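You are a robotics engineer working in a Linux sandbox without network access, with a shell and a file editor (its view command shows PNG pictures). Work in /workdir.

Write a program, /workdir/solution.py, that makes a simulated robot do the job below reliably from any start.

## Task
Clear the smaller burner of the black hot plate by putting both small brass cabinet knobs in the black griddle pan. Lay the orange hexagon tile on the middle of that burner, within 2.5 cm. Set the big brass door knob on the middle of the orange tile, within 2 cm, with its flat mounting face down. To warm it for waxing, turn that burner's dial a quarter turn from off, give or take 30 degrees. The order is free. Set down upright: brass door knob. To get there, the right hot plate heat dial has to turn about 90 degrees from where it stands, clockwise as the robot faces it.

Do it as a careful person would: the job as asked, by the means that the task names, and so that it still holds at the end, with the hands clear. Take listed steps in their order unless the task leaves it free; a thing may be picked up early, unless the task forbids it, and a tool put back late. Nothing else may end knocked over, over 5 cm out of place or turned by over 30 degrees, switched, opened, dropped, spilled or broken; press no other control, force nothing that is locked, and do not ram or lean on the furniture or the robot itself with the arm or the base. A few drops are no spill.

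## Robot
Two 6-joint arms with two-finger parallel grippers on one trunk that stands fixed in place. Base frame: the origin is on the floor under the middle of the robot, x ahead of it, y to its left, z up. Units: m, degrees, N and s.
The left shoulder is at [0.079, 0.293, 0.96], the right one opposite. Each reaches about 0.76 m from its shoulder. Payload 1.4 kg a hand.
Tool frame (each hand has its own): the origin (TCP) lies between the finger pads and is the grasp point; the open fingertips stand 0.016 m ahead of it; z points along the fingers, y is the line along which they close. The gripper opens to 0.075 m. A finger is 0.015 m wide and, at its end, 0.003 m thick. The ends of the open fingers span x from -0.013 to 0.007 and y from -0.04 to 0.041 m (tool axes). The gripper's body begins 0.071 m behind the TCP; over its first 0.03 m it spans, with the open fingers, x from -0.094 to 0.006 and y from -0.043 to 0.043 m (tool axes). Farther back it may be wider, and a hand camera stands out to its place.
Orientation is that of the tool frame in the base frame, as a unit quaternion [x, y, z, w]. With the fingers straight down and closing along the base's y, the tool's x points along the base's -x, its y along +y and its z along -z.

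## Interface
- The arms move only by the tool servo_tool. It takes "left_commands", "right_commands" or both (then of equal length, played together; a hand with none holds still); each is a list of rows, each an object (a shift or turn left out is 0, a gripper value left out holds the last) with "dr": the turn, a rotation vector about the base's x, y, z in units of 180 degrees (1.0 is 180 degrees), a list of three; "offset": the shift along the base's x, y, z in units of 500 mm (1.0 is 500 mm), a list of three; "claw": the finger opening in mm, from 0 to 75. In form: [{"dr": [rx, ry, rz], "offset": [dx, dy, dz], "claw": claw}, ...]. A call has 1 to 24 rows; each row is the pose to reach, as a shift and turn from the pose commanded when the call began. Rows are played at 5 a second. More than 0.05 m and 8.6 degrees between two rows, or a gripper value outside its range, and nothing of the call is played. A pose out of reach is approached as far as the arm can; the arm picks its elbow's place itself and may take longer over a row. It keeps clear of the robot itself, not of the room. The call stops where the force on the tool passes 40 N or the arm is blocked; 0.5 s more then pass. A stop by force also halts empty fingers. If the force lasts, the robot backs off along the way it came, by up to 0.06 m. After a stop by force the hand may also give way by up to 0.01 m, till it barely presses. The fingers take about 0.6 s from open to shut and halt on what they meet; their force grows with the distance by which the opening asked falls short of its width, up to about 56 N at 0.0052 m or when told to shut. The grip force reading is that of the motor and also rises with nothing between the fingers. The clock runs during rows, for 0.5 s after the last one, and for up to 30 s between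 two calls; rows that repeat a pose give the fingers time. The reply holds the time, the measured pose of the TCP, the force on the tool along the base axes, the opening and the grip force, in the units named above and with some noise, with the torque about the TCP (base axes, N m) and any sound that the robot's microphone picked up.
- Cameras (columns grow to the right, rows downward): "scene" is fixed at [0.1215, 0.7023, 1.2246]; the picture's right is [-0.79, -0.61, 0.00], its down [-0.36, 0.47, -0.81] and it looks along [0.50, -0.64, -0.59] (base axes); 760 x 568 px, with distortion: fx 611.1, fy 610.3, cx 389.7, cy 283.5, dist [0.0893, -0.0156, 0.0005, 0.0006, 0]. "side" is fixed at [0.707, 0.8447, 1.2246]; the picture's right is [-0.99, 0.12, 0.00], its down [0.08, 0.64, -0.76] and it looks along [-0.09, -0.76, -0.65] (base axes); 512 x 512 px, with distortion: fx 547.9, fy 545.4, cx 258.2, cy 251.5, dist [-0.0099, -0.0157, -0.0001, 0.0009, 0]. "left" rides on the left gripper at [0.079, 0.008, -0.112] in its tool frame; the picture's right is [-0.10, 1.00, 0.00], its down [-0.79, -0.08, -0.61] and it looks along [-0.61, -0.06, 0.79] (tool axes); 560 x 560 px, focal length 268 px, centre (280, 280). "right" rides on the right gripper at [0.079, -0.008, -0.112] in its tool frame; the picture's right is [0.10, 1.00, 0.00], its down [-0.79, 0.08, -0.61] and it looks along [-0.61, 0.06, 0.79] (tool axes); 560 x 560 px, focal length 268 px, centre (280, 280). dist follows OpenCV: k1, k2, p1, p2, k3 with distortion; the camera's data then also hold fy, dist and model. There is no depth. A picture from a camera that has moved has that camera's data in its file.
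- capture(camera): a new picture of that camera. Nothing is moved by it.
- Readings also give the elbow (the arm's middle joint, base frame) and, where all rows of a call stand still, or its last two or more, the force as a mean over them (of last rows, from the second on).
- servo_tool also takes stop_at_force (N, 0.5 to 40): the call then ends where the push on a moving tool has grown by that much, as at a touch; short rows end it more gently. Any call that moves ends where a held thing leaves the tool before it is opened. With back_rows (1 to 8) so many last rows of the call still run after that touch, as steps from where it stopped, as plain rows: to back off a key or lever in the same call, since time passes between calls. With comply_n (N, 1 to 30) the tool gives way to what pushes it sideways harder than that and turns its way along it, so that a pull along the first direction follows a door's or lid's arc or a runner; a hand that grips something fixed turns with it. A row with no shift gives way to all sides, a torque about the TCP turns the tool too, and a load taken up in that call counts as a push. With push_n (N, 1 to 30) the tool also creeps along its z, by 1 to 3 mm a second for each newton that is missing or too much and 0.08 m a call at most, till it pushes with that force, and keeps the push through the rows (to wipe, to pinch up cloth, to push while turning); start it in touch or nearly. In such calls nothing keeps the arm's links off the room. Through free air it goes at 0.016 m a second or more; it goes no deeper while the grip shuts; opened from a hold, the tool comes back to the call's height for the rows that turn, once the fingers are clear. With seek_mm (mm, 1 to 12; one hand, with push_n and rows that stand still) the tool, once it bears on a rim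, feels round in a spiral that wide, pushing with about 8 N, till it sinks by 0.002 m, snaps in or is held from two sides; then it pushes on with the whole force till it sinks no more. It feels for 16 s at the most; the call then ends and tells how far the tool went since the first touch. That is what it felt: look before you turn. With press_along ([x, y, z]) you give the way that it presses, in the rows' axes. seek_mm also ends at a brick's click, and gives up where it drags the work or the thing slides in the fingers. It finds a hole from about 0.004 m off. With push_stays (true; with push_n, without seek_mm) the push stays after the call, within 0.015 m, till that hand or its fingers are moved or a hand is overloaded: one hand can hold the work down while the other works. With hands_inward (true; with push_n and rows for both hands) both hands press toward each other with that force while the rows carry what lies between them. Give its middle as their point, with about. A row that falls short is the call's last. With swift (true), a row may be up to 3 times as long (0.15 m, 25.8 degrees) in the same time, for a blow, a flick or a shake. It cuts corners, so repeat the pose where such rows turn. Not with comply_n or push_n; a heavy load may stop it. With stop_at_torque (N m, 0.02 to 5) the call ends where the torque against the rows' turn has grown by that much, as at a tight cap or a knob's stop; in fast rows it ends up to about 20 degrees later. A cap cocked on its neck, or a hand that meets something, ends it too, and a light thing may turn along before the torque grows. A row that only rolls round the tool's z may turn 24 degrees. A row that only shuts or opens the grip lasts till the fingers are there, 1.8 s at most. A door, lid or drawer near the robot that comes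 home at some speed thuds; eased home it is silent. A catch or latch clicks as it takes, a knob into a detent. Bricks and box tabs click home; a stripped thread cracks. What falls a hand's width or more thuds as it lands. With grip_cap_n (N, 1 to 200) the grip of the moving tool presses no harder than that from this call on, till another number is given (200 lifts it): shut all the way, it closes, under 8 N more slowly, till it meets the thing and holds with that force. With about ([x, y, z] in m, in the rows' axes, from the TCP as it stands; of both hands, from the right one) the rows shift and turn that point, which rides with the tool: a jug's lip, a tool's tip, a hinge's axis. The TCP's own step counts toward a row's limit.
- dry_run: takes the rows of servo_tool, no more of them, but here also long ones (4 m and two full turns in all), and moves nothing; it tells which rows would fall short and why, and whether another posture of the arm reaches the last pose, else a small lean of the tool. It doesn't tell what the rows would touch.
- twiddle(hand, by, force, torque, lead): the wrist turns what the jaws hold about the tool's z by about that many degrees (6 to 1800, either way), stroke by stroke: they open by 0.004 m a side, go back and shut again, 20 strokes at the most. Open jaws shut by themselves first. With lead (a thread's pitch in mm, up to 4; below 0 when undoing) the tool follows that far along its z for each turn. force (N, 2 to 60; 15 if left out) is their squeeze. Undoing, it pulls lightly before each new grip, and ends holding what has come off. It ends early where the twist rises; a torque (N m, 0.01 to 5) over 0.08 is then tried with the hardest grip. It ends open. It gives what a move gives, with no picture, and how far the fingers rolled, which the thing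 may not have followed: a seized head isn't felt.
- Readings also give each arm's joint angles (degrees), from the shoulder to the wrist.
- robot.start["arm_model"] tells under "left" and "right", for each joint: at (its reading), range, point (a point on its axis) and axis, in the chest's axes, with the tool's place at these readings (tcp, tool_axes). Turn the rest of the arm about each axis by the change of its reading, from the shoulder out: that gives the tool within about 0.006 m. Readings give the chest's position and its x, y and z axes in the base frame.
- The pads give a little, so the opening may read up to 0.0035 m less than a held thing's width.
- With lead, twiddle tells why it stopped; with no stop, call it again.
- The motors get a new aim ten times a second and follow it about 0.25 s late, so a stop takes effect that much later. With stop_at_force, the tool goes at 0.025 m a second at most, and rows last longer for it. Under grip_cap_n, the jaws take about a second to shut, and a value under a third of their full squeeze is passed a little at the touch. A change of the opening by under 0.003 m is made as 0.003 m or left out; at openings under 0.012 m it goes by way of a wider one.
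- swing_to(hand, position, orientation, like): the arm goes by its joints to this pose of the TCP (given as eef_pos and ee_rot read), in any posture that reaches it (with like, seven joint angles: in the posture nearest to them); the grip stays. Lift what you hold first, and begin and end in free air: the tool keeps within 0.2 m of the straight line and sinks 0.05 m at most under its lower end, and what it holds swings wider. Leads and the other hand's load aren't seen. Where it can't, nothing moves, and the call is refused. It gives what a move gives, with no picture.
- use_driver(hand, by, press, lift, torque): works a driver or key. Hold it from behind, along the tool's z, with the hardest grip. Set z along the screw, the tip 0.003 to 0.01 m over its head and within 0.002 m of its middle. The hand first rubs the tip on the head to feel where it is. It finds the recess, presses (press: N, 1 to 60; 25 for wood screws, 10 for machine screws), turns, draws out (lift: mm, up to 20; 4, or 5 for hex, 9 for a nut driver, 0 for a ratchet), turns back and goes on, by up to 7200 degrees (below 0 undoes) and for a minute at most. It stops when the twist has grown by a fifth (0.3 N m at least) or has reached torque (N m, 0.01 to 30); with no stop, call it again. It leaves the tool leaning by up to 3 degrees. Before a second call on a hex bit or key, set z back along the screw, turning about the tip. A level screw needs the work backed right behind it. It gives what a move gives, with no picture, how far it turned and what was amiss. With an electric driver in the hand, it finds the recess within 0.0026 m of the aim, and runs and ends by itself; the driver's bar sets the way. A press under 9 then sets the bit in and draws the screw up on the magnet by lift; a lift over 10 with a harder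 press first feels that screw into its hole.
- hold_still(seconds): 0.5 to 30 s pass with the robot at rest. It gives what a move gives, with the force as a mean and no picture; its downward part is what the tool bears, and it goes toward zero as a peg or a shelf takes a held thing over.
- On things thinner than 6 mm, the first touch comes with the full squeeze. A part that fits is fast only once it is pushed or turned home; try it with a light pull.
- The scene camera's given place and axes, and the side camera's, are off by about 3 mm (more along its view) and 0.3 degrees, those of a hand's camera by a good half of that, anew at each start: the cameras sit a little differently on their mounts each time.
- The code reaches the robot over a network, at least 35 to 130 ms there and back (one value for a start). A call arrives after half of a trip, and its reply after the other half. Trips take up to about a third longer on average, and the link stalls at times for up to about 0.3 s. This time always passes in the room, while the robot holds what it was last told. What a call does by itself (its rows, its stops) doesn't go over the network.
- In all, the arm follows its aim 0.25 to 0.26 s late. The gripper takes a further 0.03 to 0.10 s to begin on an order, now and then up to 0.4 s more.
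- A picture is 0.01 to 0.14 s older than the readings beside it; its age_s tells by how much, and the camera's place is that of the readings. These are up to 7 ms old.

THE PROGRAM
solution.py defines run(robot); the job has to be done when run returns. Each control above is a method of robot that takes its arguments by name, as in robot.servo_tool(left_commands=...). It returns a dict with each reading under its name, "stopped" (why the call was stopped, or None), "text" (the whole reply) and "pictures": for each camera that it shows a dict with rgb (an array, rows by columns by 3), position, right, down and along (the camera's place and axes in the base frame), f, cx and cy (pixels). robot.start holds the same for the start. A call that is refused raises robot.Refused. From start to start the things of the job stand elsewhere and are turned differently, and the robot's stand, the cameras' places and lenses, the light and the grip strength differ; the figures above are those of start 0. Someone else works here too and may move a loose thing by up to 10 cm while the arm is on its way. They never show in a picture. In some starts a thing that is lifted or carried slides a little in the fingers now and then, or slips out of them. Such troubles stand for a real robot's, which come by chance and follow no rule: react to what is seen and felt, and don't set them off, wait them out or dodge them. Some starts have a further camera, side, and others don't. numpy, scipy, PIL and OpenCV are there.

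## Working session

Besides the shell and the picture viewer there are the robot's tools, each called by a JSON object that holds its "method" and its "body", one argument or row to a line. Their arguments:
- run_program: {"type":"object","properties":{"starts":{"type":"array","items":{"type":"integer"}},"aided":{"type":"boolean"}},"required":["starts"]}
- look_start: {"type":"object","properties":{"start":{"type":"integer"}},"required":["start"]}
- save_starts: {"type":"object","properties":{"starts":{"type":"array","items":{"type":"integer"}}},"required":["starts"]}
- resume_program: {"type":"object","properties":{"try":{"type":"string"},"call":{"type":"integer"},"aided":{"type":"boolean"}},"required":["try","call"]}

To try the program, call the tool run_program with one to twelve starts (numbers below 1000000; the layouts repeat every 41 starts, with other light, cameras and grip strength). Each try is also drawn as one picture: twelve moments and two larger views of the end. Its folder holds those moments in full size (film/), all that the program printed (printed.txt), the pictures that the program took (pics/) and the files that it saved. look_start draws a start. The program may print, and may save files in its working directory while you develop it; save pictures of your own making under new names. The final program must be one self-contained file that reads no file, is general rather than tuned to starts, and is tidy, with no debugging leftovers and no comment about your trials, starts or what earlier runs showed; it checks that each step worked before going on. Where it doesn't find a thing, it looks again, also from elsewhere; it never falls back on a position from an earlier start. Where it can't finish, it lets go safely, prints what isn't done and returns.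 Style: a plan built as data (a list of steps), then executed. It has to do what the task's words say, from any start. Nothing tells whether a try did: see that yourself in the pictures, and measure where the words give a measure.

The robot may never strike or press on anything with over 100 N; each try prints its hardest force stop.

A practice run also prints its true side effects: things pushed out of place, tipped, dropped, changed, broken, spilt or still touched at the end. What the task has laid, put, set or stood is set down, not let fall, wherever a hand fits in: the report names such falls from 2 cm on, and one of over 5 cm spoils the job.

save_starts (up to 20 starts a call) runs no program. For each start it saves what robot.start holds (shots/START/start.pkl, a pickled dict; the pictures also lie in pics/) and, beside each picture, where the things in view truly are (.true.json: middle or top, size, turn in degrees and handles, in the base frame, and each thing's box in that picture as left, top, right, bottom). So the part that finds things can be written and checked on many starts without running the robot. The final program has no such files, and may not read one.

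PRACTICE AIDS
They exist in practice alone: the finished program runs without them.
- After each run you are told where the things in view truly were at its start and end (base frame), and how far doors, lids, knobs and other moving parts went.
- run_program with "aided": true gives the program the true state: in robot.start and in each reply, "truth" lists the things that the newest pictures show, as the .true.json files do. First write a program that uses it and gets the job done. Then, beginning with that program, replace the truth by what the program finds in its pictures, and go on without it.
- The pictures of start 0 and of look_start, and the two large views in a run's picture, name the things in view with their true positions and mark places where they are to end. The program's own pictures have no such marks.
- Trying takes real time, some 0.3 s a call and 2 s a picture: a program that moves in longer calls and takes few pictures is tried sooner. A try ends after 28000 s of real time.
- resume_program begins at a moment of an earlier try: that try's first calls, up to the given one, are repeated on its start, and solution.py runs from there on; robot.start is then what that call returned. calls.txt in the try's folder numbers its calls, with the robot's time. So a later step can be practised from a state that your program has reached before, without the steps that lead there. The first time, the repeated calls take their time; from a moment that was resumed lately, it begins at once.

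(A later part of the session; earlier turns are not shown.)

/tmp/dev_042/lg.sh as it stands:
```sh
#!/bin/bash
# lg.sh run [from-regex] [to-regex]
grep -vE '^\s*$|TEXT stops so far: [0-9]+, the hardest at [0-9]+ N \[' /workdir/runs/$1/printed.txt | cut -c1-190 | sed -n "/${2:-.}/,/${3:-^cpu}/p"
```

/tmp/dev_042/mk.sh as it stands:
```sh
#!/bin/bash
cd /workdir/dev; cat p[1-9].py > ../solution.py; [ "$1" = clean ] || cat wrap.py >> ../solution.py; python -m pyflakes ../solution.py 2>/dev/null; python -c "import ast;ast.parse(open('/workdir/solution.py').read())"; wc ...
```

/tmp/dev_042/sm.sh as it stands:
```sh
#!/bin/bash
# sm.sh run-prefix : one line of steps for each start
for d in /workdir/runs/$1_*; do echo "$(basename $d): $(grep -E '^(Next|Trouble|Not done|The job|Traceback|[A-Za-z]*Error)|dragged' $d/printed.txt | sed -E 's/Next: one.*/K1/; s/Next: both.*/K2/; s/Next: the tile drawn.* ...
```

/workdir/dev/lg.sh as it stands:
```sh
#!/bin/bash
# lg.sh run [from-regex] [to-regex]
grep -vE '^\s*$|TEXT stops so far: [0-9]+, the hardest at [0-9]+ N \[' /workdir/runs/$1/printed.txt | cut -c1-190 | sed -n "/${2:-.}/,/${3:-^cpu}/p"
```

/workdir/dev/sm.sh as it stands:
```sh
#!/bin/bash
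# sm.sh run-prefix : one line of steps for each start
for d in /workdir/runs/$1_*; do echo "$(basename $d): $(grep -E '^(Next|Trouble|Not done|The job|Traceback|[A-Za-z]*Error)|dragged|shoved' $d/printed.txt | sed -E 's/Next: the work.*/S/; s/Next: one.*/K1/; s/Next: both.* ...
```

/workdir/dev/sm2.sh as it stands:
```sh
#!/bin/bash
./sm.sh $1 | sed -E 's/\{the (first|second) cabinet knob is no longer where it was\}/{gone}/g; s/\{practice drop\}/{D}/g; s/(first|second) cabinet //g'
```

{"method": "run_program", "body": {
  "starts": [211,228,236,226,223,240,225,222],
  "aided": true
}}

```text
start 211: the program ran to its end; ended at 523 s after 220 calls; force stops 0; side effects: none; picture: runs/066_start211/film.png
truly, at the start (base frame, m): cabinet knob middle [0.59, -0.07, 0.527], turned 180.0 degrees; griddle pan middle [0.686, 0.117, 0.537], turned -30.0 degrees; cabinet knob middle [0.65, -0.05, 0.527], turned 180.0 degrees; hexagon floor tile middle [0.5, -0.32, 0.493], turned 180.0 degrees; right plate top [0.64, -0.085, 0.515], turned -90.0 degrees; brass door knob middle [0.629, -0.282, 0.472], turned 36.0 degrees; right hot plate heat dial middle [0.499, -0.085, 0.479], turned to 210.0 degrees (shut 210.0, open 0.0); soda cup middle [0.53, -0.575, 0.815], turned 180.0 degrees; finish nail box middle [0.5, -0.32, 0.465], turned 180.0 degrees; left hot plate heat dial middle [0.499, 0.165, 0.479], turned to 210.0 degrees (shut 210.0, open 0.0); takeout box middle [0.7, -0.61, 0.77], turned -90.0 degrees; hot plate middle [0.635, 0.04, 0.477], turned -90.0 degrees
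truly, at the end (base frame, m): cabinet knob middle [0.642, 0.216, 0.532], turned -159.0 degrees; griddle pan middle [0.702, 0.142, 0.537], turned -33.0 degrees; cabinet knob middle [0.641, 0.147, 0.534], turned 165.0 degrees; hexagon floor tile middle [0.5, -0.32, 0.493], turned 180.0 degrees; right plate top [0.64, -0.085, 0.515], turned -90.0 degrees; brass door knob middle [0.629, -0.282, 0.472], turned 36.0 degrees; right hot plate heat dial middle [0.499, -0.085, 0.479], turned to 210.0 degrees (shut 210.0, open 0.0); soda cup middle [0.53, -0.575, 0.815], turned 180.0 degrees
truly, parts that move: right hot plate heat dial turns from 210 (shut) to 0 (open) degrees: 210 at the start, 210 to 210 on the way, 210 at the end; left hot plate heat dial turns from 210 (shut) to 0 (open) degrees: 210 at the start, 210 to 210 on the way, 210 at the end

start 228: the program ran to its end; ended at 266 s after 117 calls; force stops 0; side effects: none; picture: runs/066_start228/film.png
truly, at the start (base frame, m): cabinet knob middle [0.59, -0.07, 0.527], turned 180.0 degrees; griddle pan middle [0.686, 0.117, 0.537], turned -30.0 degrees; cabinet knob middle [0.65, -0.05, 0.527], turned 180.0 degrees; hexagon floor tile middle [0.5, -0.32, 0.493], turned 180.0 degrees; right plate top [0.64, -0.085, 0.515], turned -90.0 degrees; brass door knob middle [0.638, -0.331, 0.472], turned -139.0 degrees; right hot plate heat dial middle [0.499, -0.085, 0.479], turned to 210.0 degrees (shut 210.0, open 0.0); left hot plate heat dial middle [0.499, 0.165, 0.479], turned to 210.0 degrees (shut 210.0, open 0.0); soda cup middle [0.53, -0.575, 0.815], turned 180.0 degrees; finish nail box middle [0.5, -0.32, 0.465], turned 180.0 degrees; hot plate middle [0.635, 0.04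, 0.477], turned -90.0 degrees
truly, at the end (base frame, m): cabinet knob middle [0.566, 0.123, 0.532], turned -163.0 degrees; griddle pan middle [0.686, 0.117, 0.537], turned -30.0 degrees; cabinet knob middle [0.622, 0.12, 0.532], turned -157.0 degrees; hexagon floor tile middle [0.5, -0.32, 0.493], turned 180.0 degrees; right plate top [0.64, -0.085, 0.515], turned -90.0 degrees; brass door knob middle [0.638, -0.331, 0.472], turned -139.0 degrees; right hot plate heat dial middle [0.499, -0.085, 0.479], turned to 210.0 degrees (shut 210.0, open 0.0); soda cup middle [0.53, -0.575, 0.815], turned 180.0 degrees
truly, parts that move: right hot plate heat dial turns from 210 (shut) to 0 (open) degrees: 210 at the start, 210 to 210 on the way, 210 at the end; left hot plate heat dial turns from 210 (shut) to 0 (open) degrees: 210 at the start, 210 to 210 on the way, 210 at the end

start 236: the program ran to its end; ended at 477 s after 201 calls; force stops 2, the hardest at 40 N; side effects: none; picture: runs/066_start236/film.png
truly, at the start (base frame, m): cabinet knob middle [0.59, -0.07, 0.527], turned 180.0 degrees; griddle pan middle [0.686, 0.117, 0.537], turned -30.0 degrees; cabinet knob middle [0.65, -0.05, 0.527], turned 180.0 degrees; hexagon floor tile middle [0.5, -0.32, 0.493], turned 180.0 degrees; right plate top [0.64, -0.085, 0.515], turned -90.0 degrees; brass door knob middle [0.603, -0.326, 0.472], turned 44.0 degrees; right hot plate heat dial middle [0.499, -0.085, 0.479], turned to 210.0 degrees (shut 210.0, open 0.0); left hot plate heat dial middle [0.499, 0.165, 0.479], turned to 210.0 degrees (shut 210.0, open 0.0); soda cup middle [0.53, -0.575, 0.815], turned 180.0 degrees; finish nail box middle [0.5, -0.32, 0.465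], turned 180.0 degrees
truly, at the end (base frame, m): cabinet knob middle [0.635, 0.2, 0.532], turned -160.0 degrees; griddle pan middle [0.7, 0.128, 0.537], turned -33.0 degrees; cabinet knob middle [0.632, 0.129, 0.532], turned 163.0 degrees; hexagon floor tile middle [0.5, -0.32, 0.493], turned 180.0 degrees; right plate top [0.64, -0.086, 0.515], turned -90.0 degrees; brass door knob middle [0.603, -0.326, 0.472], turned 44.0 degrees; right hot plate heat dial middle [0.499, -0.086, 0.479], turned to 210.0 degrees (shut 210.0, open 0.0); soda cup middle [0.53, -0.575, 0.815], turned 180.0 degrees
truly, parts that move: right hot plate heat dial turns from 210 (shut) to 0 (open) degrees: 210 at the start, 210 to 210 on the way, 210 at the end; left hot plate heat dial turns from 210 (shut) to 0 (open) degrees: 210 at the start, 210 to 210 on the way, 210 at the end

start 226: the program ran to its end; ended at 284 s after 129 calls; force stops 0; side effects: none; picture: runs/066_start226/film.png
truly, at the start (base frame, m): cabinet knob middle [0.59, -0.02, 0.527], turned 180.0 degrees; griddle pan middle [0.686, 0.167, 0.537], turned -30.0 degrees; cabinet knob middle [0.65, 0.0, 0.527], turned 180.0 degrees; hexagon floor tile middle [0.5, -0.27, 0.493], turned 180.0 degrees; right plate top [0.64, -0.035, 0.515], turned -90.0 degrees; brass door knob middle [0.594, -0.27, 0.472], turned -1.0 degrees; right hot plate heat dial middle [0.499, -0.035, 0.479], turned to 210.0 degrees (shut 210.0, open 0.0); soda cup middle [0.53, -0.525, 0.815], turned 180.0 degrees; takeout box middle [0.7, -0.56, 0.77], turned -90.0 degrees; finish nail box middle [0.5, -0.27, 0.465], turned 180.0 degrees; left hot plate heat dial middle [0.499, 0.215, 0.479],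 turned to 210.0 degrees (shut 210.0, open 0.0)
truly, at the end (base frame, m): cabinet knob middle [0.619, 0.238, 0.532], turned -160.0 degrees; griddle pan middle [0.686, 0.167, 0.537], turned -30.0 degrees; cabinet knob middle [0.622, 0.168, 0.532], turned -172.0 degrees; hexagon floor tile middle [0.5, -0.27, 0.493], turned 180.0 degrees; right plate top [0.64, -0.035, 0.515], turned -90.0 degrees; brass door knob middle [0.594, -0.27, 0.472], turned -1.0 degrees; right hot plate heat dial middle [0.499, -0.035, 0.479], turned to 210.0 degrees (shut 210.0, open 0.0); soda cup middle [0.53, -0.525, 0.815], turned 180.0 degrees
truly, parts that move: right hot plate heat dial turns from 210 (shut) to 0 (open) degrees: 210 at the start, 210 to 210 on the way, 210 at the end; left hot plate heat dial turns from 210 (shut) to 0 (open) degrees: 210 at the start, 210 to 210 on the way, 210 at the end

start 223: the program ran to its end; ended at 482 s after 209 calls; force stops 0; side effects: cabinet knob was let fall 3 cm into its place; picture: runs/066_start223/film.png
truly, at the start (base frame, m): cabinet knob middle [0.59, -0.02, 0.527], turned 180.0 degrees; griddle pan middle [0.686, 0.167, 0.537], turned -30.0 degrees; cabinet knob middle [0.65, 0.0, 0.527], turned 180.0 degrees; hexagon floor tile middle [0.5, -0.27, 0.493], turned 180.0 degrees; right plate top [0.64, -0.035, 0.515], turned -90.0 degrees; brass door knob middle [0.632, -0.281, 0.472], turned -118.0 degrees; right hot plate heat dial middle [0.499, -0.035, 0.479], turned to 210.0 degrees (shut 210.0, open 0.0); left hot plate heat dial middle [0.499, 0.215, 0.479], turned to 210.0 degrees (shut 210.0, open 0.0); soda cup middle [0.53, -0.525, 0.815], turned 180.0 degrees; hot plate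 middle [0.635, 0.09, 0.477], turned -90.0 degrees; finish nail box middle [0.5, -0.27, 0.465], turned 180.0 degrees
truly, at the end (base frame, m): cabinet knob middle [0.661, 0.249, 0.532], turned -143.0 degrees; griddle pan middle [0.699, 0.185, 0.537], turned -34.0 degrees; cabinet knob middle [0.633, 0.177, 0.534], turned 20.0 degrees; hexagon floor tile middle [0.5, -0.27, 0.493], turned 180.0 degrees; right plate top [0.64, -0.035, 0.515], turned -90.0 degrees; brass door knob middle [0.632, -0.281, 0.472], turned -118.0 degrees; right hot plate heat dial middle [0.499, -0.035, 0.479], turned to 210.0 degrees (shut 210.0, open 0.0); soda cup middle [0.53, -0.525, 0.815], turned 180.0 degrees
truly, parts that move: right hot plate heat dial turns from 210 (shut) to 0 (open) degrees: 210 at the start, 210 to 210 on the way, 210 at the end; left hot plate heat dial turns from 210 (shut) to 0 (open) degrees: 210 at the start, 210 to 210 on the way, 210 at the end; microwave door turns from 0 (shut) to 100 (open) degrees: 0 at the start, 0 to 0 on the way, 0 at the end

start 240: the program ran to its end; ended at 431 s after 192 calls; force stops 0; side effects: none; picture: runs/066_start240/film.png
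truly, at the start (base frame, m): cabinet knob middle [0.59, -0.02, 0.527], turned 180.0 degrees; griddle pan middle [0.686, 0.167, 0.537], turned -30.0 degrees; cabinet knob middle [0.65, 0.0, 0.527], turned 180.0 degrees; hexagon floor tile middle [0.5, -0.27, 0.493], turned 180.0 degrees; right plate top [0.64, -0.035, 0.515], turned -90.0 degrees; brass door knob middle [0.634, -0.237, 0.472], turned 24.0 degrees; right hot plate heat dial middle [0.499, -0.035, 0.479], turned to 210.0 degrees (shut 210.0, open 0.0); soda cup middle [0.53, -0.525, 0.815], turned 180.0 degrees; left hot plate heat dial middle [0.499, 0.215, 0.479], turned to 210.0 degrees (shut 210.0, open 0.0); finish nail box middle [0.5, -0.27, 0.465], turned 180.0 degrees; hot plate middle [0.635, 0.09, 0.477], turned -90.0 degrees
truly, at the end (base frame, m): cabinet knob middle [0.639, 0.253, 0.532], turned -158.0 degrees; griddle pan middle [0.701, 0.178, 0.537], turned -33.0 degrees; cabinet knob middle [0.615, 0.192, 0.532], turned 3.0 degrees; hexagon floor tile middle [0.5, -0.27, 0.493], turned 180.0 degrees; right plate top [0.64, -0.035, 0.515], turned -90.0 degrees; brass door knob middle [0.634, -0.237, 0.472], turned 24.0 degrees; right hot plate heat dial middle [0.498, -0.035, 0.479], turned to 210.0 degrees (shut 210.0, open 0.0); soda cup middle [0.53, -0.525, 0.815], turned 180.0 degrees
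truly, parts that move: right hot plate heat dial turns from 210 (shut) to 0 (open) degrees: 210 at the start, 210 to 210 on the way, 210 at the end; left hot plate heat dial turns from 210 (shut) to 0 (open) degrees: 210 at the start, 210 to 210 on the way, 210 at the end

start 225: the program ran to its end; ended at 477 s after 210 calls; force stops 0; side effects: none; picture: runs/066_start225/film.png
truly, at the start (base frame, m): cabinet knob middle [0.64, 0.08, 0.527], turned 180.0 degrees; griddle pan middle [0.736, 0.267, 0.537], turned -30.0 degrees; cabinet knob middle [0.7, 0.1, 0.527], turned 180.0 degrees; hexagon floor tile middle [0.55, -0.17, 0.493], turned 180.0 degrees; right plate top [0.69, 0.065, 0.515], turned -90.0 degrees; brass door knob middle [0.687, -0.189, 0.472], turned -136.0 degrees; right hot plate heat dial middle [0.549, 0.065, 0.479], turned to 210.0 degrees (shut 210.0, open 0.0); soda cup middle [0.58, -0.425, 0.815], turned 180.0 degrees; finish nail box middle [0.55, -0.17, 0.465], turned 180.0 degrees; left hot plate heat dial middle [0.549, 0.315, 0.479], turned to 210.0 degrees (shut 210.0, open 0.0)
truly, at the end (base frame, m): cabinet knob middle [0.681, 0.358, 0.532], turned -163.0 degrees; griddle pan middle [0.737, 0.283, 0.537], turned -38.0 degrees; cabinet knob middle [0.68, 0.291, 0.534], turned -180.0 degrees; hexagon floor tile middle [0.55, -0.17, 0.493], turned 180.0 degrees; right plate top [0.661, 0.072, 0.515], turned -95.0 degrees; brass door knob middle [0.687, -0.189, 0.472], turned -136.0 degrees; right hot plate heat dial middle [0.52, 0.084, 0.479], turned to 210.0 degrees (shut 210.0, open 0.0); soda cup middle [0.58, -0.425, 0.815], turned 180.0 degrees
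truly, parts that move: right hot plate heat dial turns from 210 (shut) to 0 (open) degrees: 210 at the start, 209.6 to 210 on the way, 210 at the end; left hot plate heat dial turns from 210 (shut) to 0 (open) degrees: 210 at the start, 210 to 210 on the way, 210 at the end; microwave door turns from 0 (shut) to 100 (open) degrees: 0 at the start, 0 to 0 on the way, 0 at the end

start 222: the program ran to its end; ended at 637 s after 297 calls; force stops 1, the hardest at 40 N; side effects: none; picture: runs/066_start222/film.png
truly, at the start (base frame, m): cabinet knob middle [0.59, 0.03, 0.527], turned 180.0 degrees; griddle pan middle [0.686, 0.217, 0.537], turned -30.0 degrees; cabinet knob middle [0.65, 0.05, 0.527], turned 180.0 degrees; hexagon floor tile middle [0.5, -0.22, 0.493], turned 180.0 degrees; right plate top [0.64, 0.015, 0.515], turned -90.0 degrees; brass door knob middle [0.618, -0.259, 0.472], turned -149.0 degrees; right hot plate heat dial middle [0.499, 0.015, 0.479], turned to 210.0 degrees (shut 210.0, open 0.0); soda cup middle [0.53, -0.475, 0.815], turned 180.0 degrees; left hot plate heat dial middle [0.499, 0.265, 0.479], turned to 210.0 degrees (shut 210.0, open 0.0); finish nail box middle [0.5, -0.22, 0.465], turned 180.0 degrees; hot plate middle [0.635, 0.14, 0.477], turned -90.0 degrees
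truly, at the end (base frame, m): cabinet knob middle [0.631, 0.312, 0.532], turned -159.0 degrees; griddle pan middle [0.693, 0.236, 0.537], turned -35.0 degrees; cabinet knob middle [0.629, 0.24, 0.532], turned 153.0 degrees; hexagon floor tile middle [0.5, -0.22, 0.493], turned 180.0 degrees; right plate top [0.618, 0.021, 0.515], turned -94.0 degrees; brass door knob middle [0.618, -0.259, 0.472], turned -149.0 degrees; right hot plate heat dial middle [0.477, 0.03, 0.479], turned to 210.0 degrees (shut 210.0, open 0.0); soda cup middle [0.53, -0.475, 0.815], turned 180.0 degrees
truly, parts that move: right hot plate heat dial turns from 210 (shut) to 0 (open) degrees: 210 at the start, 208.5 to 210 on the way, 210 at the end; left hot plate heat dial turns from 210 (shut) to 0 (open) degrees: 210 at the start, 210 to 210 on the way, 210 at the end; microwave door turns from 0 (shut) to 100 (open) degrees: 0 at the start, 0 to 0 on the way, 0 at the end
```

```bash
cd /workdir/dev; ./sm2.sh 066
```

```text
066_start211: S K1 K2 {D} K2 (pan) S K2 (pan) S K2 (drag) K2 {D} K2 (drag) K2 DONE 
066_start222: S K1 K2 (pla) S K2 {D} K2 (pan) S K2 (drag) K2 (drag) K2 (drag) K2 {the left arm was stopped: stopped in row 2 (left hand): the force on t} K2 {D} K2 (drag) K2 DONE 
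066_start223: S K1 {gone} K1 {gone} K1 K1 K2 (drag) K2 {D} K2 (pan) S K2 {D} K2 {the left arm was stopped: stopped in row 13 (left hand): the held thin} DONE 
066_start225: S K1 K2 (pla) S K2 {D} K2 {D} K2 (pan) S K2 (drag) K2 DONE 
066_start226: S K1 K2 (drag) K2 {D} K2 {D} K2 DONE 
066_start228: S K1 K2 {D} K2 {D} K2 DONE 
066_start236: S K1 K2 {D} K2 (pan) S K2 {the right arm was stopped: stopped in row 10 (right hand): the force o} K2 {the right arm was stopped: stopped in row 11 (right hand): the force o} K2 (drag) K2 {D} K2 DONE 
066_start240: S K1 K2 (drag) K2 {D} K2 (pan) S K2 (drag) K2 {D} K2 {gone} K2 DONE 
```

```bash
cd /workdir/dev; ./lg.sh 066_start236 'shoved' | grep -vE 'route' | cut -c1-230 | sed -n 12,62p; echo; ./lg.sh 066_start222 | grep -B22 -A8 'Trouble: the left arm was stopped' | grep -v route | cut -c1-230; ./lg.sh 066_start223 'Next: one' 'Next: both' | grep -vE 'route|settle|grip' | cut -c1-170
```

```text
   [88] observe ri le sc si tile e[-0.1 -0.5  0.6] door e[-0.9 -0.1  0. ] firs e[ 1.   1.1 -0. ] seco e[ 1.1  0.2 -0. ] box [-1.1 -0.5] 1
   [91] observe le sc si tile e[-0.6 -0.5  0.5] door e[-1.4 -1.1  0. ] firs e[ 1.1  1.6 -0. ] seco e[ 1.1 -0.4  0. ] box [1.4 0.5] 0
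Next: both cabinet knobs in the pan
   [92] travel left c0.1 h10 p90 i12 err [1.4 0.5 2.4]
   [94] travel right c6.0 h30 p24 i0 err [-1.4 -0.5 -2.6]
   [95] aim second cabinet knob e[ 0.9 -0.4 -0.1]  shift [-1.3  2.1  0.2] off [-0.3  0.1  0.3  4.3 -0.6 -2.9]
   [97] aim second cabinet knob e[ 0.8 -0.5 -0.2]  shift [-1.9  3.  -1. ] off [-0.3  0.1  0.3  4.3 -0.6 -2.7]
      [98] TEXT stopped in row 10 (right hand): the force on the tool passed its limit at 40 N (the readings are from after the stop); the commanded pose is now the measured one [30.5, 106.4
Trouble: the right arm was stopped: stopped in row 10 (right hand): the force on the tool passed its limit at 40 N (the readings are from after the stop); the commanded pose is now the measu
   [99] grip [69.9] 0.0699 err [-0.5 -0.1 -0. ] F [1.8, 0.7, -0.3]
   [102] travel right c0.0 h11 p70 i312 err [-3.3  1.3 -0.3]
   [103] update 0.54 True [-0.2  0.1  0.3  3.8 -1.1 -2.7]
   [105] observe ri sc si tile e[ 0.4 -1.2  0.5] door e[-0.9 -1.   0. ] firs e[ 1.1  1.2 -0. ] seco e[ 1.5 -0.2  0. ] box [ 0.4 -0.2] 0
Next: both cabinet knobs in the pan
   [106] travel right c7.5 h30 p24 i0 err [ 1.4  1.1 -0.7]
   [107] aim second cabinet knob e[ 1.4 -0.2 -0. ]  shift [-1.3  2.1  0.2] off [-0.5  0.1  0.3  4.3 -0.9 -3.1]
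   [109] aim second cabinet knob e[ 1.3 -0.3 -0.1]  shift [-1.6  2.5 -1.5] off [-0.5  0.1  0.3  4.3 -1.  -3. ]
      [110] TEXT stopped in row 11 (right hand): the force on the tool passed its limit at 40 N (the readings are from after the stop); the commanded pose is now the measured one [30.6, 108.
Trouble: the right arm was stopped: stopped in row 11 (right hand): the force on the tool passed its limit at 40 N (the readings are from after the stop); the commanded pose is now the measu
   [111] grip [69.9] 0.0699 err [ 1.6 -1.   1.6] F [3.6, 1.7, -2.6]
   [114] travel right c0.0 h41 p70 i452 err [-1.3 -1.   0.6]
      [115] TRUE cabinet knob [0.635, 0.2, 0.532] -160.0 0
      [115] TRUE griddle pan [0.7, 0.128, 0.537] -33.0 0
   [115] update 0.66 True [-0.3  0.1  0.4  3.9 -1.1 -2.7]
   [117] observe ri sc si tile e[-0.2 -0.4  0.5] door e[-0.5 -0.6  0. ] firs e[ 1.2  1.  -0. ] seco e[ 1.   0.1 -0. ] box [-0.2 -0.4] 0
Next: both cabinet knobs in the pan
   [118] travel right c6.8 h30 p36 i0 err [ 0.5 -1.   2.3]
   [119] aim second cabinet knob e[1.  0.2 0. ]  shift [0.3 0.1 0.4] off [-0.8  0.1  0.4  4.3 -0.8 -3.1]
   [121] aim second cabinet knob e[ 1.   0.2 -0. ]  shift [-0.1  0.5  0.5] off [-0.9  0.   0.4  4.3 -0.8 -3.2]
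   [126] settle [1.2 0.7 1.4] sag [ 0.   0.2 -1.   0.8  0.4  0.2]
   [127] grip [36.   6.5] 0.0369 err [-2.4 -2.6 -3.3] F [1.9, 1.3, -2.0]
   [130] settle [0.9 0.3 0.2] sag [ 0.1  0.2 -0.9  0.6  0.5  0.2]
   [131] grip [32.   6.5] 0.033 err [-0.4 -0.3 -0.2] F [2.8, 1.2, -2.4]
   [132] grip [28.   6.5] 0.0291 err [-0.3 -0.7 -0.1] F [-0.3, -1.4, 0.4]
   [133] grip [24.   6.5] 0.0273 err [-0.2 -0.7 -0.1] F [-0.4, 0.1, 0.4]
   [136] grip [50.] 0.0502 err [ 0.8  0.3 -0.4] F [2.7, 1.9, -2.0]
   [138] dragged second cabinet knob e[-18.1 -10.7  -0. ]
      [139] TRUE cabinet knob [0.607, 0.006, 0.517] -173.0 0
   [139] update 0.27 False [-0.7  0.1  0.5  4.3 -1.1 -3.3]
   [141] observe ri sc si tile e[-1.2 -0.8  0.5] door e[-1.  -1.1  0. ] firs e[ 1.3  1.1 -0. ] seco e[ 1.   0.3 -0. ] box [0.8 0.2] 0
Next: both cabinet knobs in the pan
   [143] travel right c0.1 h-10 p90 i12 err [-0.6 -4.   3.8]
   [145] travel left c2.0 h-13 p40 i0 err [ 0.4  0.9 -4.6]
   [146] update 0.28 False [-0.2  0.1  0.4 -1.1 -0.2 -0.3]
   [146] aim second cabinet knob e[ 1.   0.4 -0.2]  shift [-0.3  0.  -0.4] off [-0.2  0.1  0.4 -1.1 -0.2 -0.3]
   [148] aim second cabinet knob e[ 0.7  0.3 -0.4]  shift [ 0.  1. -1.] off [-0.1  0.1  0.4 -1.1 -0.4 -0. ]
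   [153] settle [-4.8  2.3 -4.3] sag [-0.  -0.5  1.   0.4 -0.3 -0.5]
   [154] grip [36.   6.5] 0.0351 err [ 1.  -0.1  0.8] F [2.5, -0.3, -1.1]
   [154] settle [-0.8 -0.2 -0.4] sag [-0.  -0.5  1.   0.4 -0.3 -0.5]
   [155] grip [32.   6.5] 0.0309 err [ 0.9 -0.1  0.5] F [-2.4, 2.6, 2.8]
   [156] grip [28.   6.5] 0.0281 err [ 0.9 -0.1  0.4] F [-4.6, 1.9, 3.5]

      [186] TRUE cabinet knob [0.602, 0.11, 0.517] -158.0 0
   [188] observe le sc si tile e[ 0.4 -1.2  0.6] door e[ 1. -1.  0.] firs e[ 0.3 -0.7 -0. ] seco e[-0.7  0.7 -0. ] box [ 0.4 -2.2] 1
Next: both cabinet knobs in the pan
   [189] travel left c4.1 h-19 p48 i0 err [-0.1 -6.5 -0.4]
   [190] aim first cabinet knob e[ 0.3 -0.7 -0. ]  shift [0.8 0.4 0.7] off [-0.   0.   0.3 -3.8  0.1 -4.5]
   [192] aim first cabinet knob e[ 0.3 -0.8 -0. ]  shift [0.4 0.4 0.4] off [-0.1  0.   0.2 -3.8  0.1 -4.5]
   [197] settle [2.2 5.7 1. ] sag [ 0.  -0.3  0.7 -1.3 -0.2  0.7]
   [198] grip [36.   6.5] 0.0366 err [-1.3 -1.3 -0.9] F [2.0, -0.5, -2.1]
   [202] settle [ 2.5  8.3 -0.4] sag [ 0.  -0.3  0.7 -1.3  0.1  0.7]
   [203] grip [32.   6.5] 0.0327 err [-1.6  0.9 -1.6] F [-0.9, 0.5, 0.0]
      [204] TEXT stopped in row 3 (left hand): the held thing left the tool; the commanded pose is now the measured one [19.0, 98.0, 0.0, 52.2, -7.9, 91.5, 10.9] [0.5963, 0.1117, 0.524]
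   [204] grip [28.   6.5] 0.0274 err [0.5 0.4 0.2] F [0.5, 0.9, 0.0]
   [205] grip [24.   6.5] 0.0281 err [0.7 1.8 0. ] F [3.8, -1.4, -2.1]
   [208] grip [50.] 0.0501 err [ 3.3 -0.2  4.2] F [0.5, -0.4, -0.3]
   [210] dragged first cabinet knob e[-21.   5.  -0.]
      [211] TRUE cabinet knob [0.586, 0.114, 0.517] -158.0 0
   [213] observe le sc si tile e[ 0.4 -1.3  0.5] door e[ 0.9 -0.6  0. ] firs e[-0.  -0.1 -0. ] seco e[-0.7  0.1 -0. ] box [ 0.4 -2.3] 1
Next: both cabinet knobs in the pan
   [214] travel left c0.1 h-19 p48 i0 err [-1.1  0.2  0.4]
   [215] aim first cabinet knob e[-0.  -0.1 -0. ]  shift [ 0.6 -0.1  0.8] off [ 0.   0.   0.2 -3.8  0.  -4.6]
   [217] aim first cabinet knob e[-0.  -0.1 -0. ]  shift [-0.2 -0.5  0. ] off [ 0.  -0.   0.2 -3.8  0.1 -4.6]
      [220] TEXT stopped in row 2 (left hand): the force on the tool passed its limit at 40 N (the readings are from after the stop); the commanded pose is now the measured one [19.4, 97.6, 
Trouble: the left arm was stopped: stopped in row 2 (left hand): the force on the tool passed its limit at 40 N (the readings are from after the stop); the commanded pose is now the measured
   [221] grip [70.1] 0.0701 err [3.2 3.2 3.4] F [-2.7, 2.1, 3.3]
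   [224] travel left c0.0 h9 p70 i452 err [ 0.2 -0.  -1.3]
      [225] TRUE cabinet knob [0.631, 0.312, 0.532] -159.0 0
      [225] TRUE griddle pan [0.693, 0.236, 0.537] -35.0 0
   [225] update 0.36 True [-0.1  0.1  0.4 -4.1  0.3 -4.3]
   [227] observe le sc si tile e[ 2.3 -1.1  0.5] door e[ 1.4 -1.   0. ] firs e[ 0.9 -0.5 -0. ] seco e[ 2.2 -0.6 -0. ] box [ 2.4 -2.1] 3
Next: both cabinet knobs in the pan
   [228] travel left c0.1 h-20 p48 i0 err [-2.6  0.8 -2.2]
Next: one cabinet knob in the pan
   [14] travel left c0.2 h-31 p40 i0 err [-0.9  0.3 -1. ]
   [15] aim first cabinet knob e[0.7 0.  0.3]  shift [-0.5 -0.4 -0.4] off [ 0.   0.1  0.3 -1.3 -0.7 -0. ]
      [17] TRUE cabinet knob [0.638, -0.053, 0.527] 173.0 0
   [17] update 0.27 False [ 0.   0.1  0.3 -1.4 -0.6 -0. ]
Trouble: the first cabinet knob is no longer where it was
   [21] travel left c0.0 h4 p70 i452 err [ 0.4 -1.5  0.1]
   [22] update 0.56 True [-0.   0.   0.4 -1.5 -0.6 -0.2]
   [24] observe le sc si tile e[ 0.1 -0.6  0.1] door e[0.5 0.3 0. ] firs e[-1.5 17.1  0.5] seco e[1.2 0.8 0.5] box [ 0.1 -0.6] 1
Next: one cabinet knob in the pan
   [25] travel left c0.1 h10 p90 i12 err [-0.3  0.9  1.8]
   [27] travel right c0.4 h25 p40 i0 err [-3.2  0.4 -3. ]
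Trouble: the first cabinet knob is no longer where it was
   [30] travel right c0.0 h-13 p70 i172 err [-0.7 -1.1 -1.7]
   [31] update 0.63 True [-0.1  0.   0.3  2.  -0.8 -5.4]
   [33] observe ri sc si tile e[ 0.3 -0.5  0.3] door e[0.7 0.1 0. ] firs e[1.  2.4 0.5] seco e[ 0.8 -0.3  0.5] box [ 0.3 -0.5] 3
Next: one cabinet knob in the pan
   [34] travel right c0.2 h24 p40 i0 err [-1.7 -0.5 -0.2]
   [35] aim first cabinet knob e[0.8 2.5 0.5]  shift [-0.4 -1.1 -1.4] off [-0.2  0.1  0.4  2.4 -0.7 -5.5]
   [37] aim first cabinet knob e[0.7 2.5 0.6]  shift [ 0.6 -1.4 -0.1] off [-0.2  0.   0.3  2.5 -0.6 -5.6]
   [46] took first cabinet knob [-2.3 -0.   9.3] w 0.0282 err [-3.9 -0.2 -4.6]
   [47] travel right c0.0 h36 p40 i0 err [-1.2  0.8  1.2]
      [48] TRUE cabinet knob [0.436, -0.043, 0.479] -176.0 1
   [48] held [-2.3 -0.   9.3] -> [-2.   0.   9.2] turn [ 0. -1. -0.] before e[1.3 4.6 0.6] after e[1.1 4.4 0.4] w 0.0282
      [54] TRUE cabinet knob [0.435, -0.044, 0.452] -175.0 0
   [56] observe ri sc si tile e[-0.  -0.7  0.5] door e[-0.2 -0.6  0. ] firs e[ 0.6 -0.2  0.5] seco e[ 0.4 -1.5  0.5] box [-0.  -0.7] 3
Next: one cabinet knob in the pan
   [58] travel right c0.3 h-10 p90 i13 err [ 1.4 -1.3  2. ]
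   [60] travel left c0.0 h-42 p52 i0 err [-2.3  2.1 -1.6]
   [61] aim first cabinet knob e[ 0.6 -0.1  0.5]  shift [ 0.5  0.8 -0.2] off [ 0.2 -0.   0.1 -1.  -0.6  0. ]
   [63] aim first cabinet knob e[ 0.6 -0.   0.5]  shift [1.1 0.6 0.7] off [ 0.2 -0.1  0.  -0.9 -0.7  0.1]
   [72] took first cabinet knob [ 0.  -0.   9.3] w 0.0291 err [-1.   2.5 -2.2]
   [74] travel left c0.0 h-7 p52 i0 err [0.3 0.6 0.2]
      [75] TRUE cabinet knob [0.642, 0.224, 0.557] -140.0 0
   [75] held [ 0.  -0.   9.3] -> [ 0.2 -0.   9.3] turn [-0.  1. -0.] before e[ 2.   2.  -0.6] after e[ 1.9  2.  -0.7] w 0.0291
      [81] TRUE cabinet knob [0.644, 0.229, 0.532] -140.0 0
   [83] observe le sc si tile e[ 0.  -0.7  0.6] door e[-0.1 -0.5  0. ] firs e[ 0.6  1.2 -0. ] seco e[1.6 0.5 0.5] box [ 0.  -0.7] 3
Next: both cabinet knobs in the pan
```

```bash
cd /workdir/dev; cat mk.sh; ./mk.sh clean; wc ../solution.py; ls
```

```text
#!/bin/bash
cd /workdir/dev; cat p[1-9].py > ../solution.py; [ "$1" = clean ] || cat wrap.py >> ../solution.py
[ "$1" = drop ] && python -c "import sys;print(open('drop.py').read() % sys.argv[1])" "$2" >> ../solution.py
python -c "import ast;ast.parse(open('/workdir/solution.py').read())"; wc -l ../solution.py
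1963 ../solution.py
  1963  12277 100680 ../solution.py
a.txt
an2.py
an3.py
an4.py
b.txt
b1.py
b2.py
b3.py
b4.py
b5.py
b6.py
b7.py
ba.py
bak055
bak062
bak1
bm.py
c1.png
c1.py
c2.png
c2.py
c3.png
c4.png
cal10.pkl
cal2.pkl
crops.py
d1.py
dials.pkl
dim.pkl
drop.py
e.py
e1.py
e2.py
e3.py
e4.py
e5.py
e6.py
e7.py
ed.py
ef.py
eh.py
ff1.pkl
ff2.pkl
fingM.pkl
keep_055.py
keep_062.py
kin0.py
ld.py
lg.sh
lib0.py
m0.png
m1.png
m10.pkl
m13.pkl
m2.png
mk.sh
mont.py
o1.txt
o2.txt
of.py
ov.py
p1.py
p2.py
p3.py
p4.py
p5.py
p6.py
p7.py
p8.py
p9.py
pm.py
probe.pkl
probe2.pkl
pv.py
pv2.py
pv3.py
pv4.py
pv5.py
pv6.py
pv7.py
pv8.py
pv9.py
reach.py
rp.py
rv.py
s1.py
s2.py
sm.sh
sm2.sh
sol_now.py
st103.pkl
st106.pkl
st120.pkl
st97.pkl
str.pkl
sv.py
sv2.py
sv3.py
sweep.py
t1.py
t10.py
t11.py
t12.py
t13.py
t14.py
t15.py
t2.py
t20.py
t21.py
t22.py
t23.py
t24.py
t25.py
t26.py
t27.py
t28.py
t29.py
t3.py
t30.py
t4.py
t44.py
t45.py
t46.py
t47.py
t48.py
t49.py
t5.py
t50.py
t51.py
t52.py
t6.py
t60.py
t61.py
t62.py
t63.py
t64.py
t65.py
t66.py
t67.py
t7.py
t70.py
t71.py
t8.py
t9.py
top.py
tw.py
util.py
vals41.pkl
vv.py
wrap.py
zoom.py
zz.py
```

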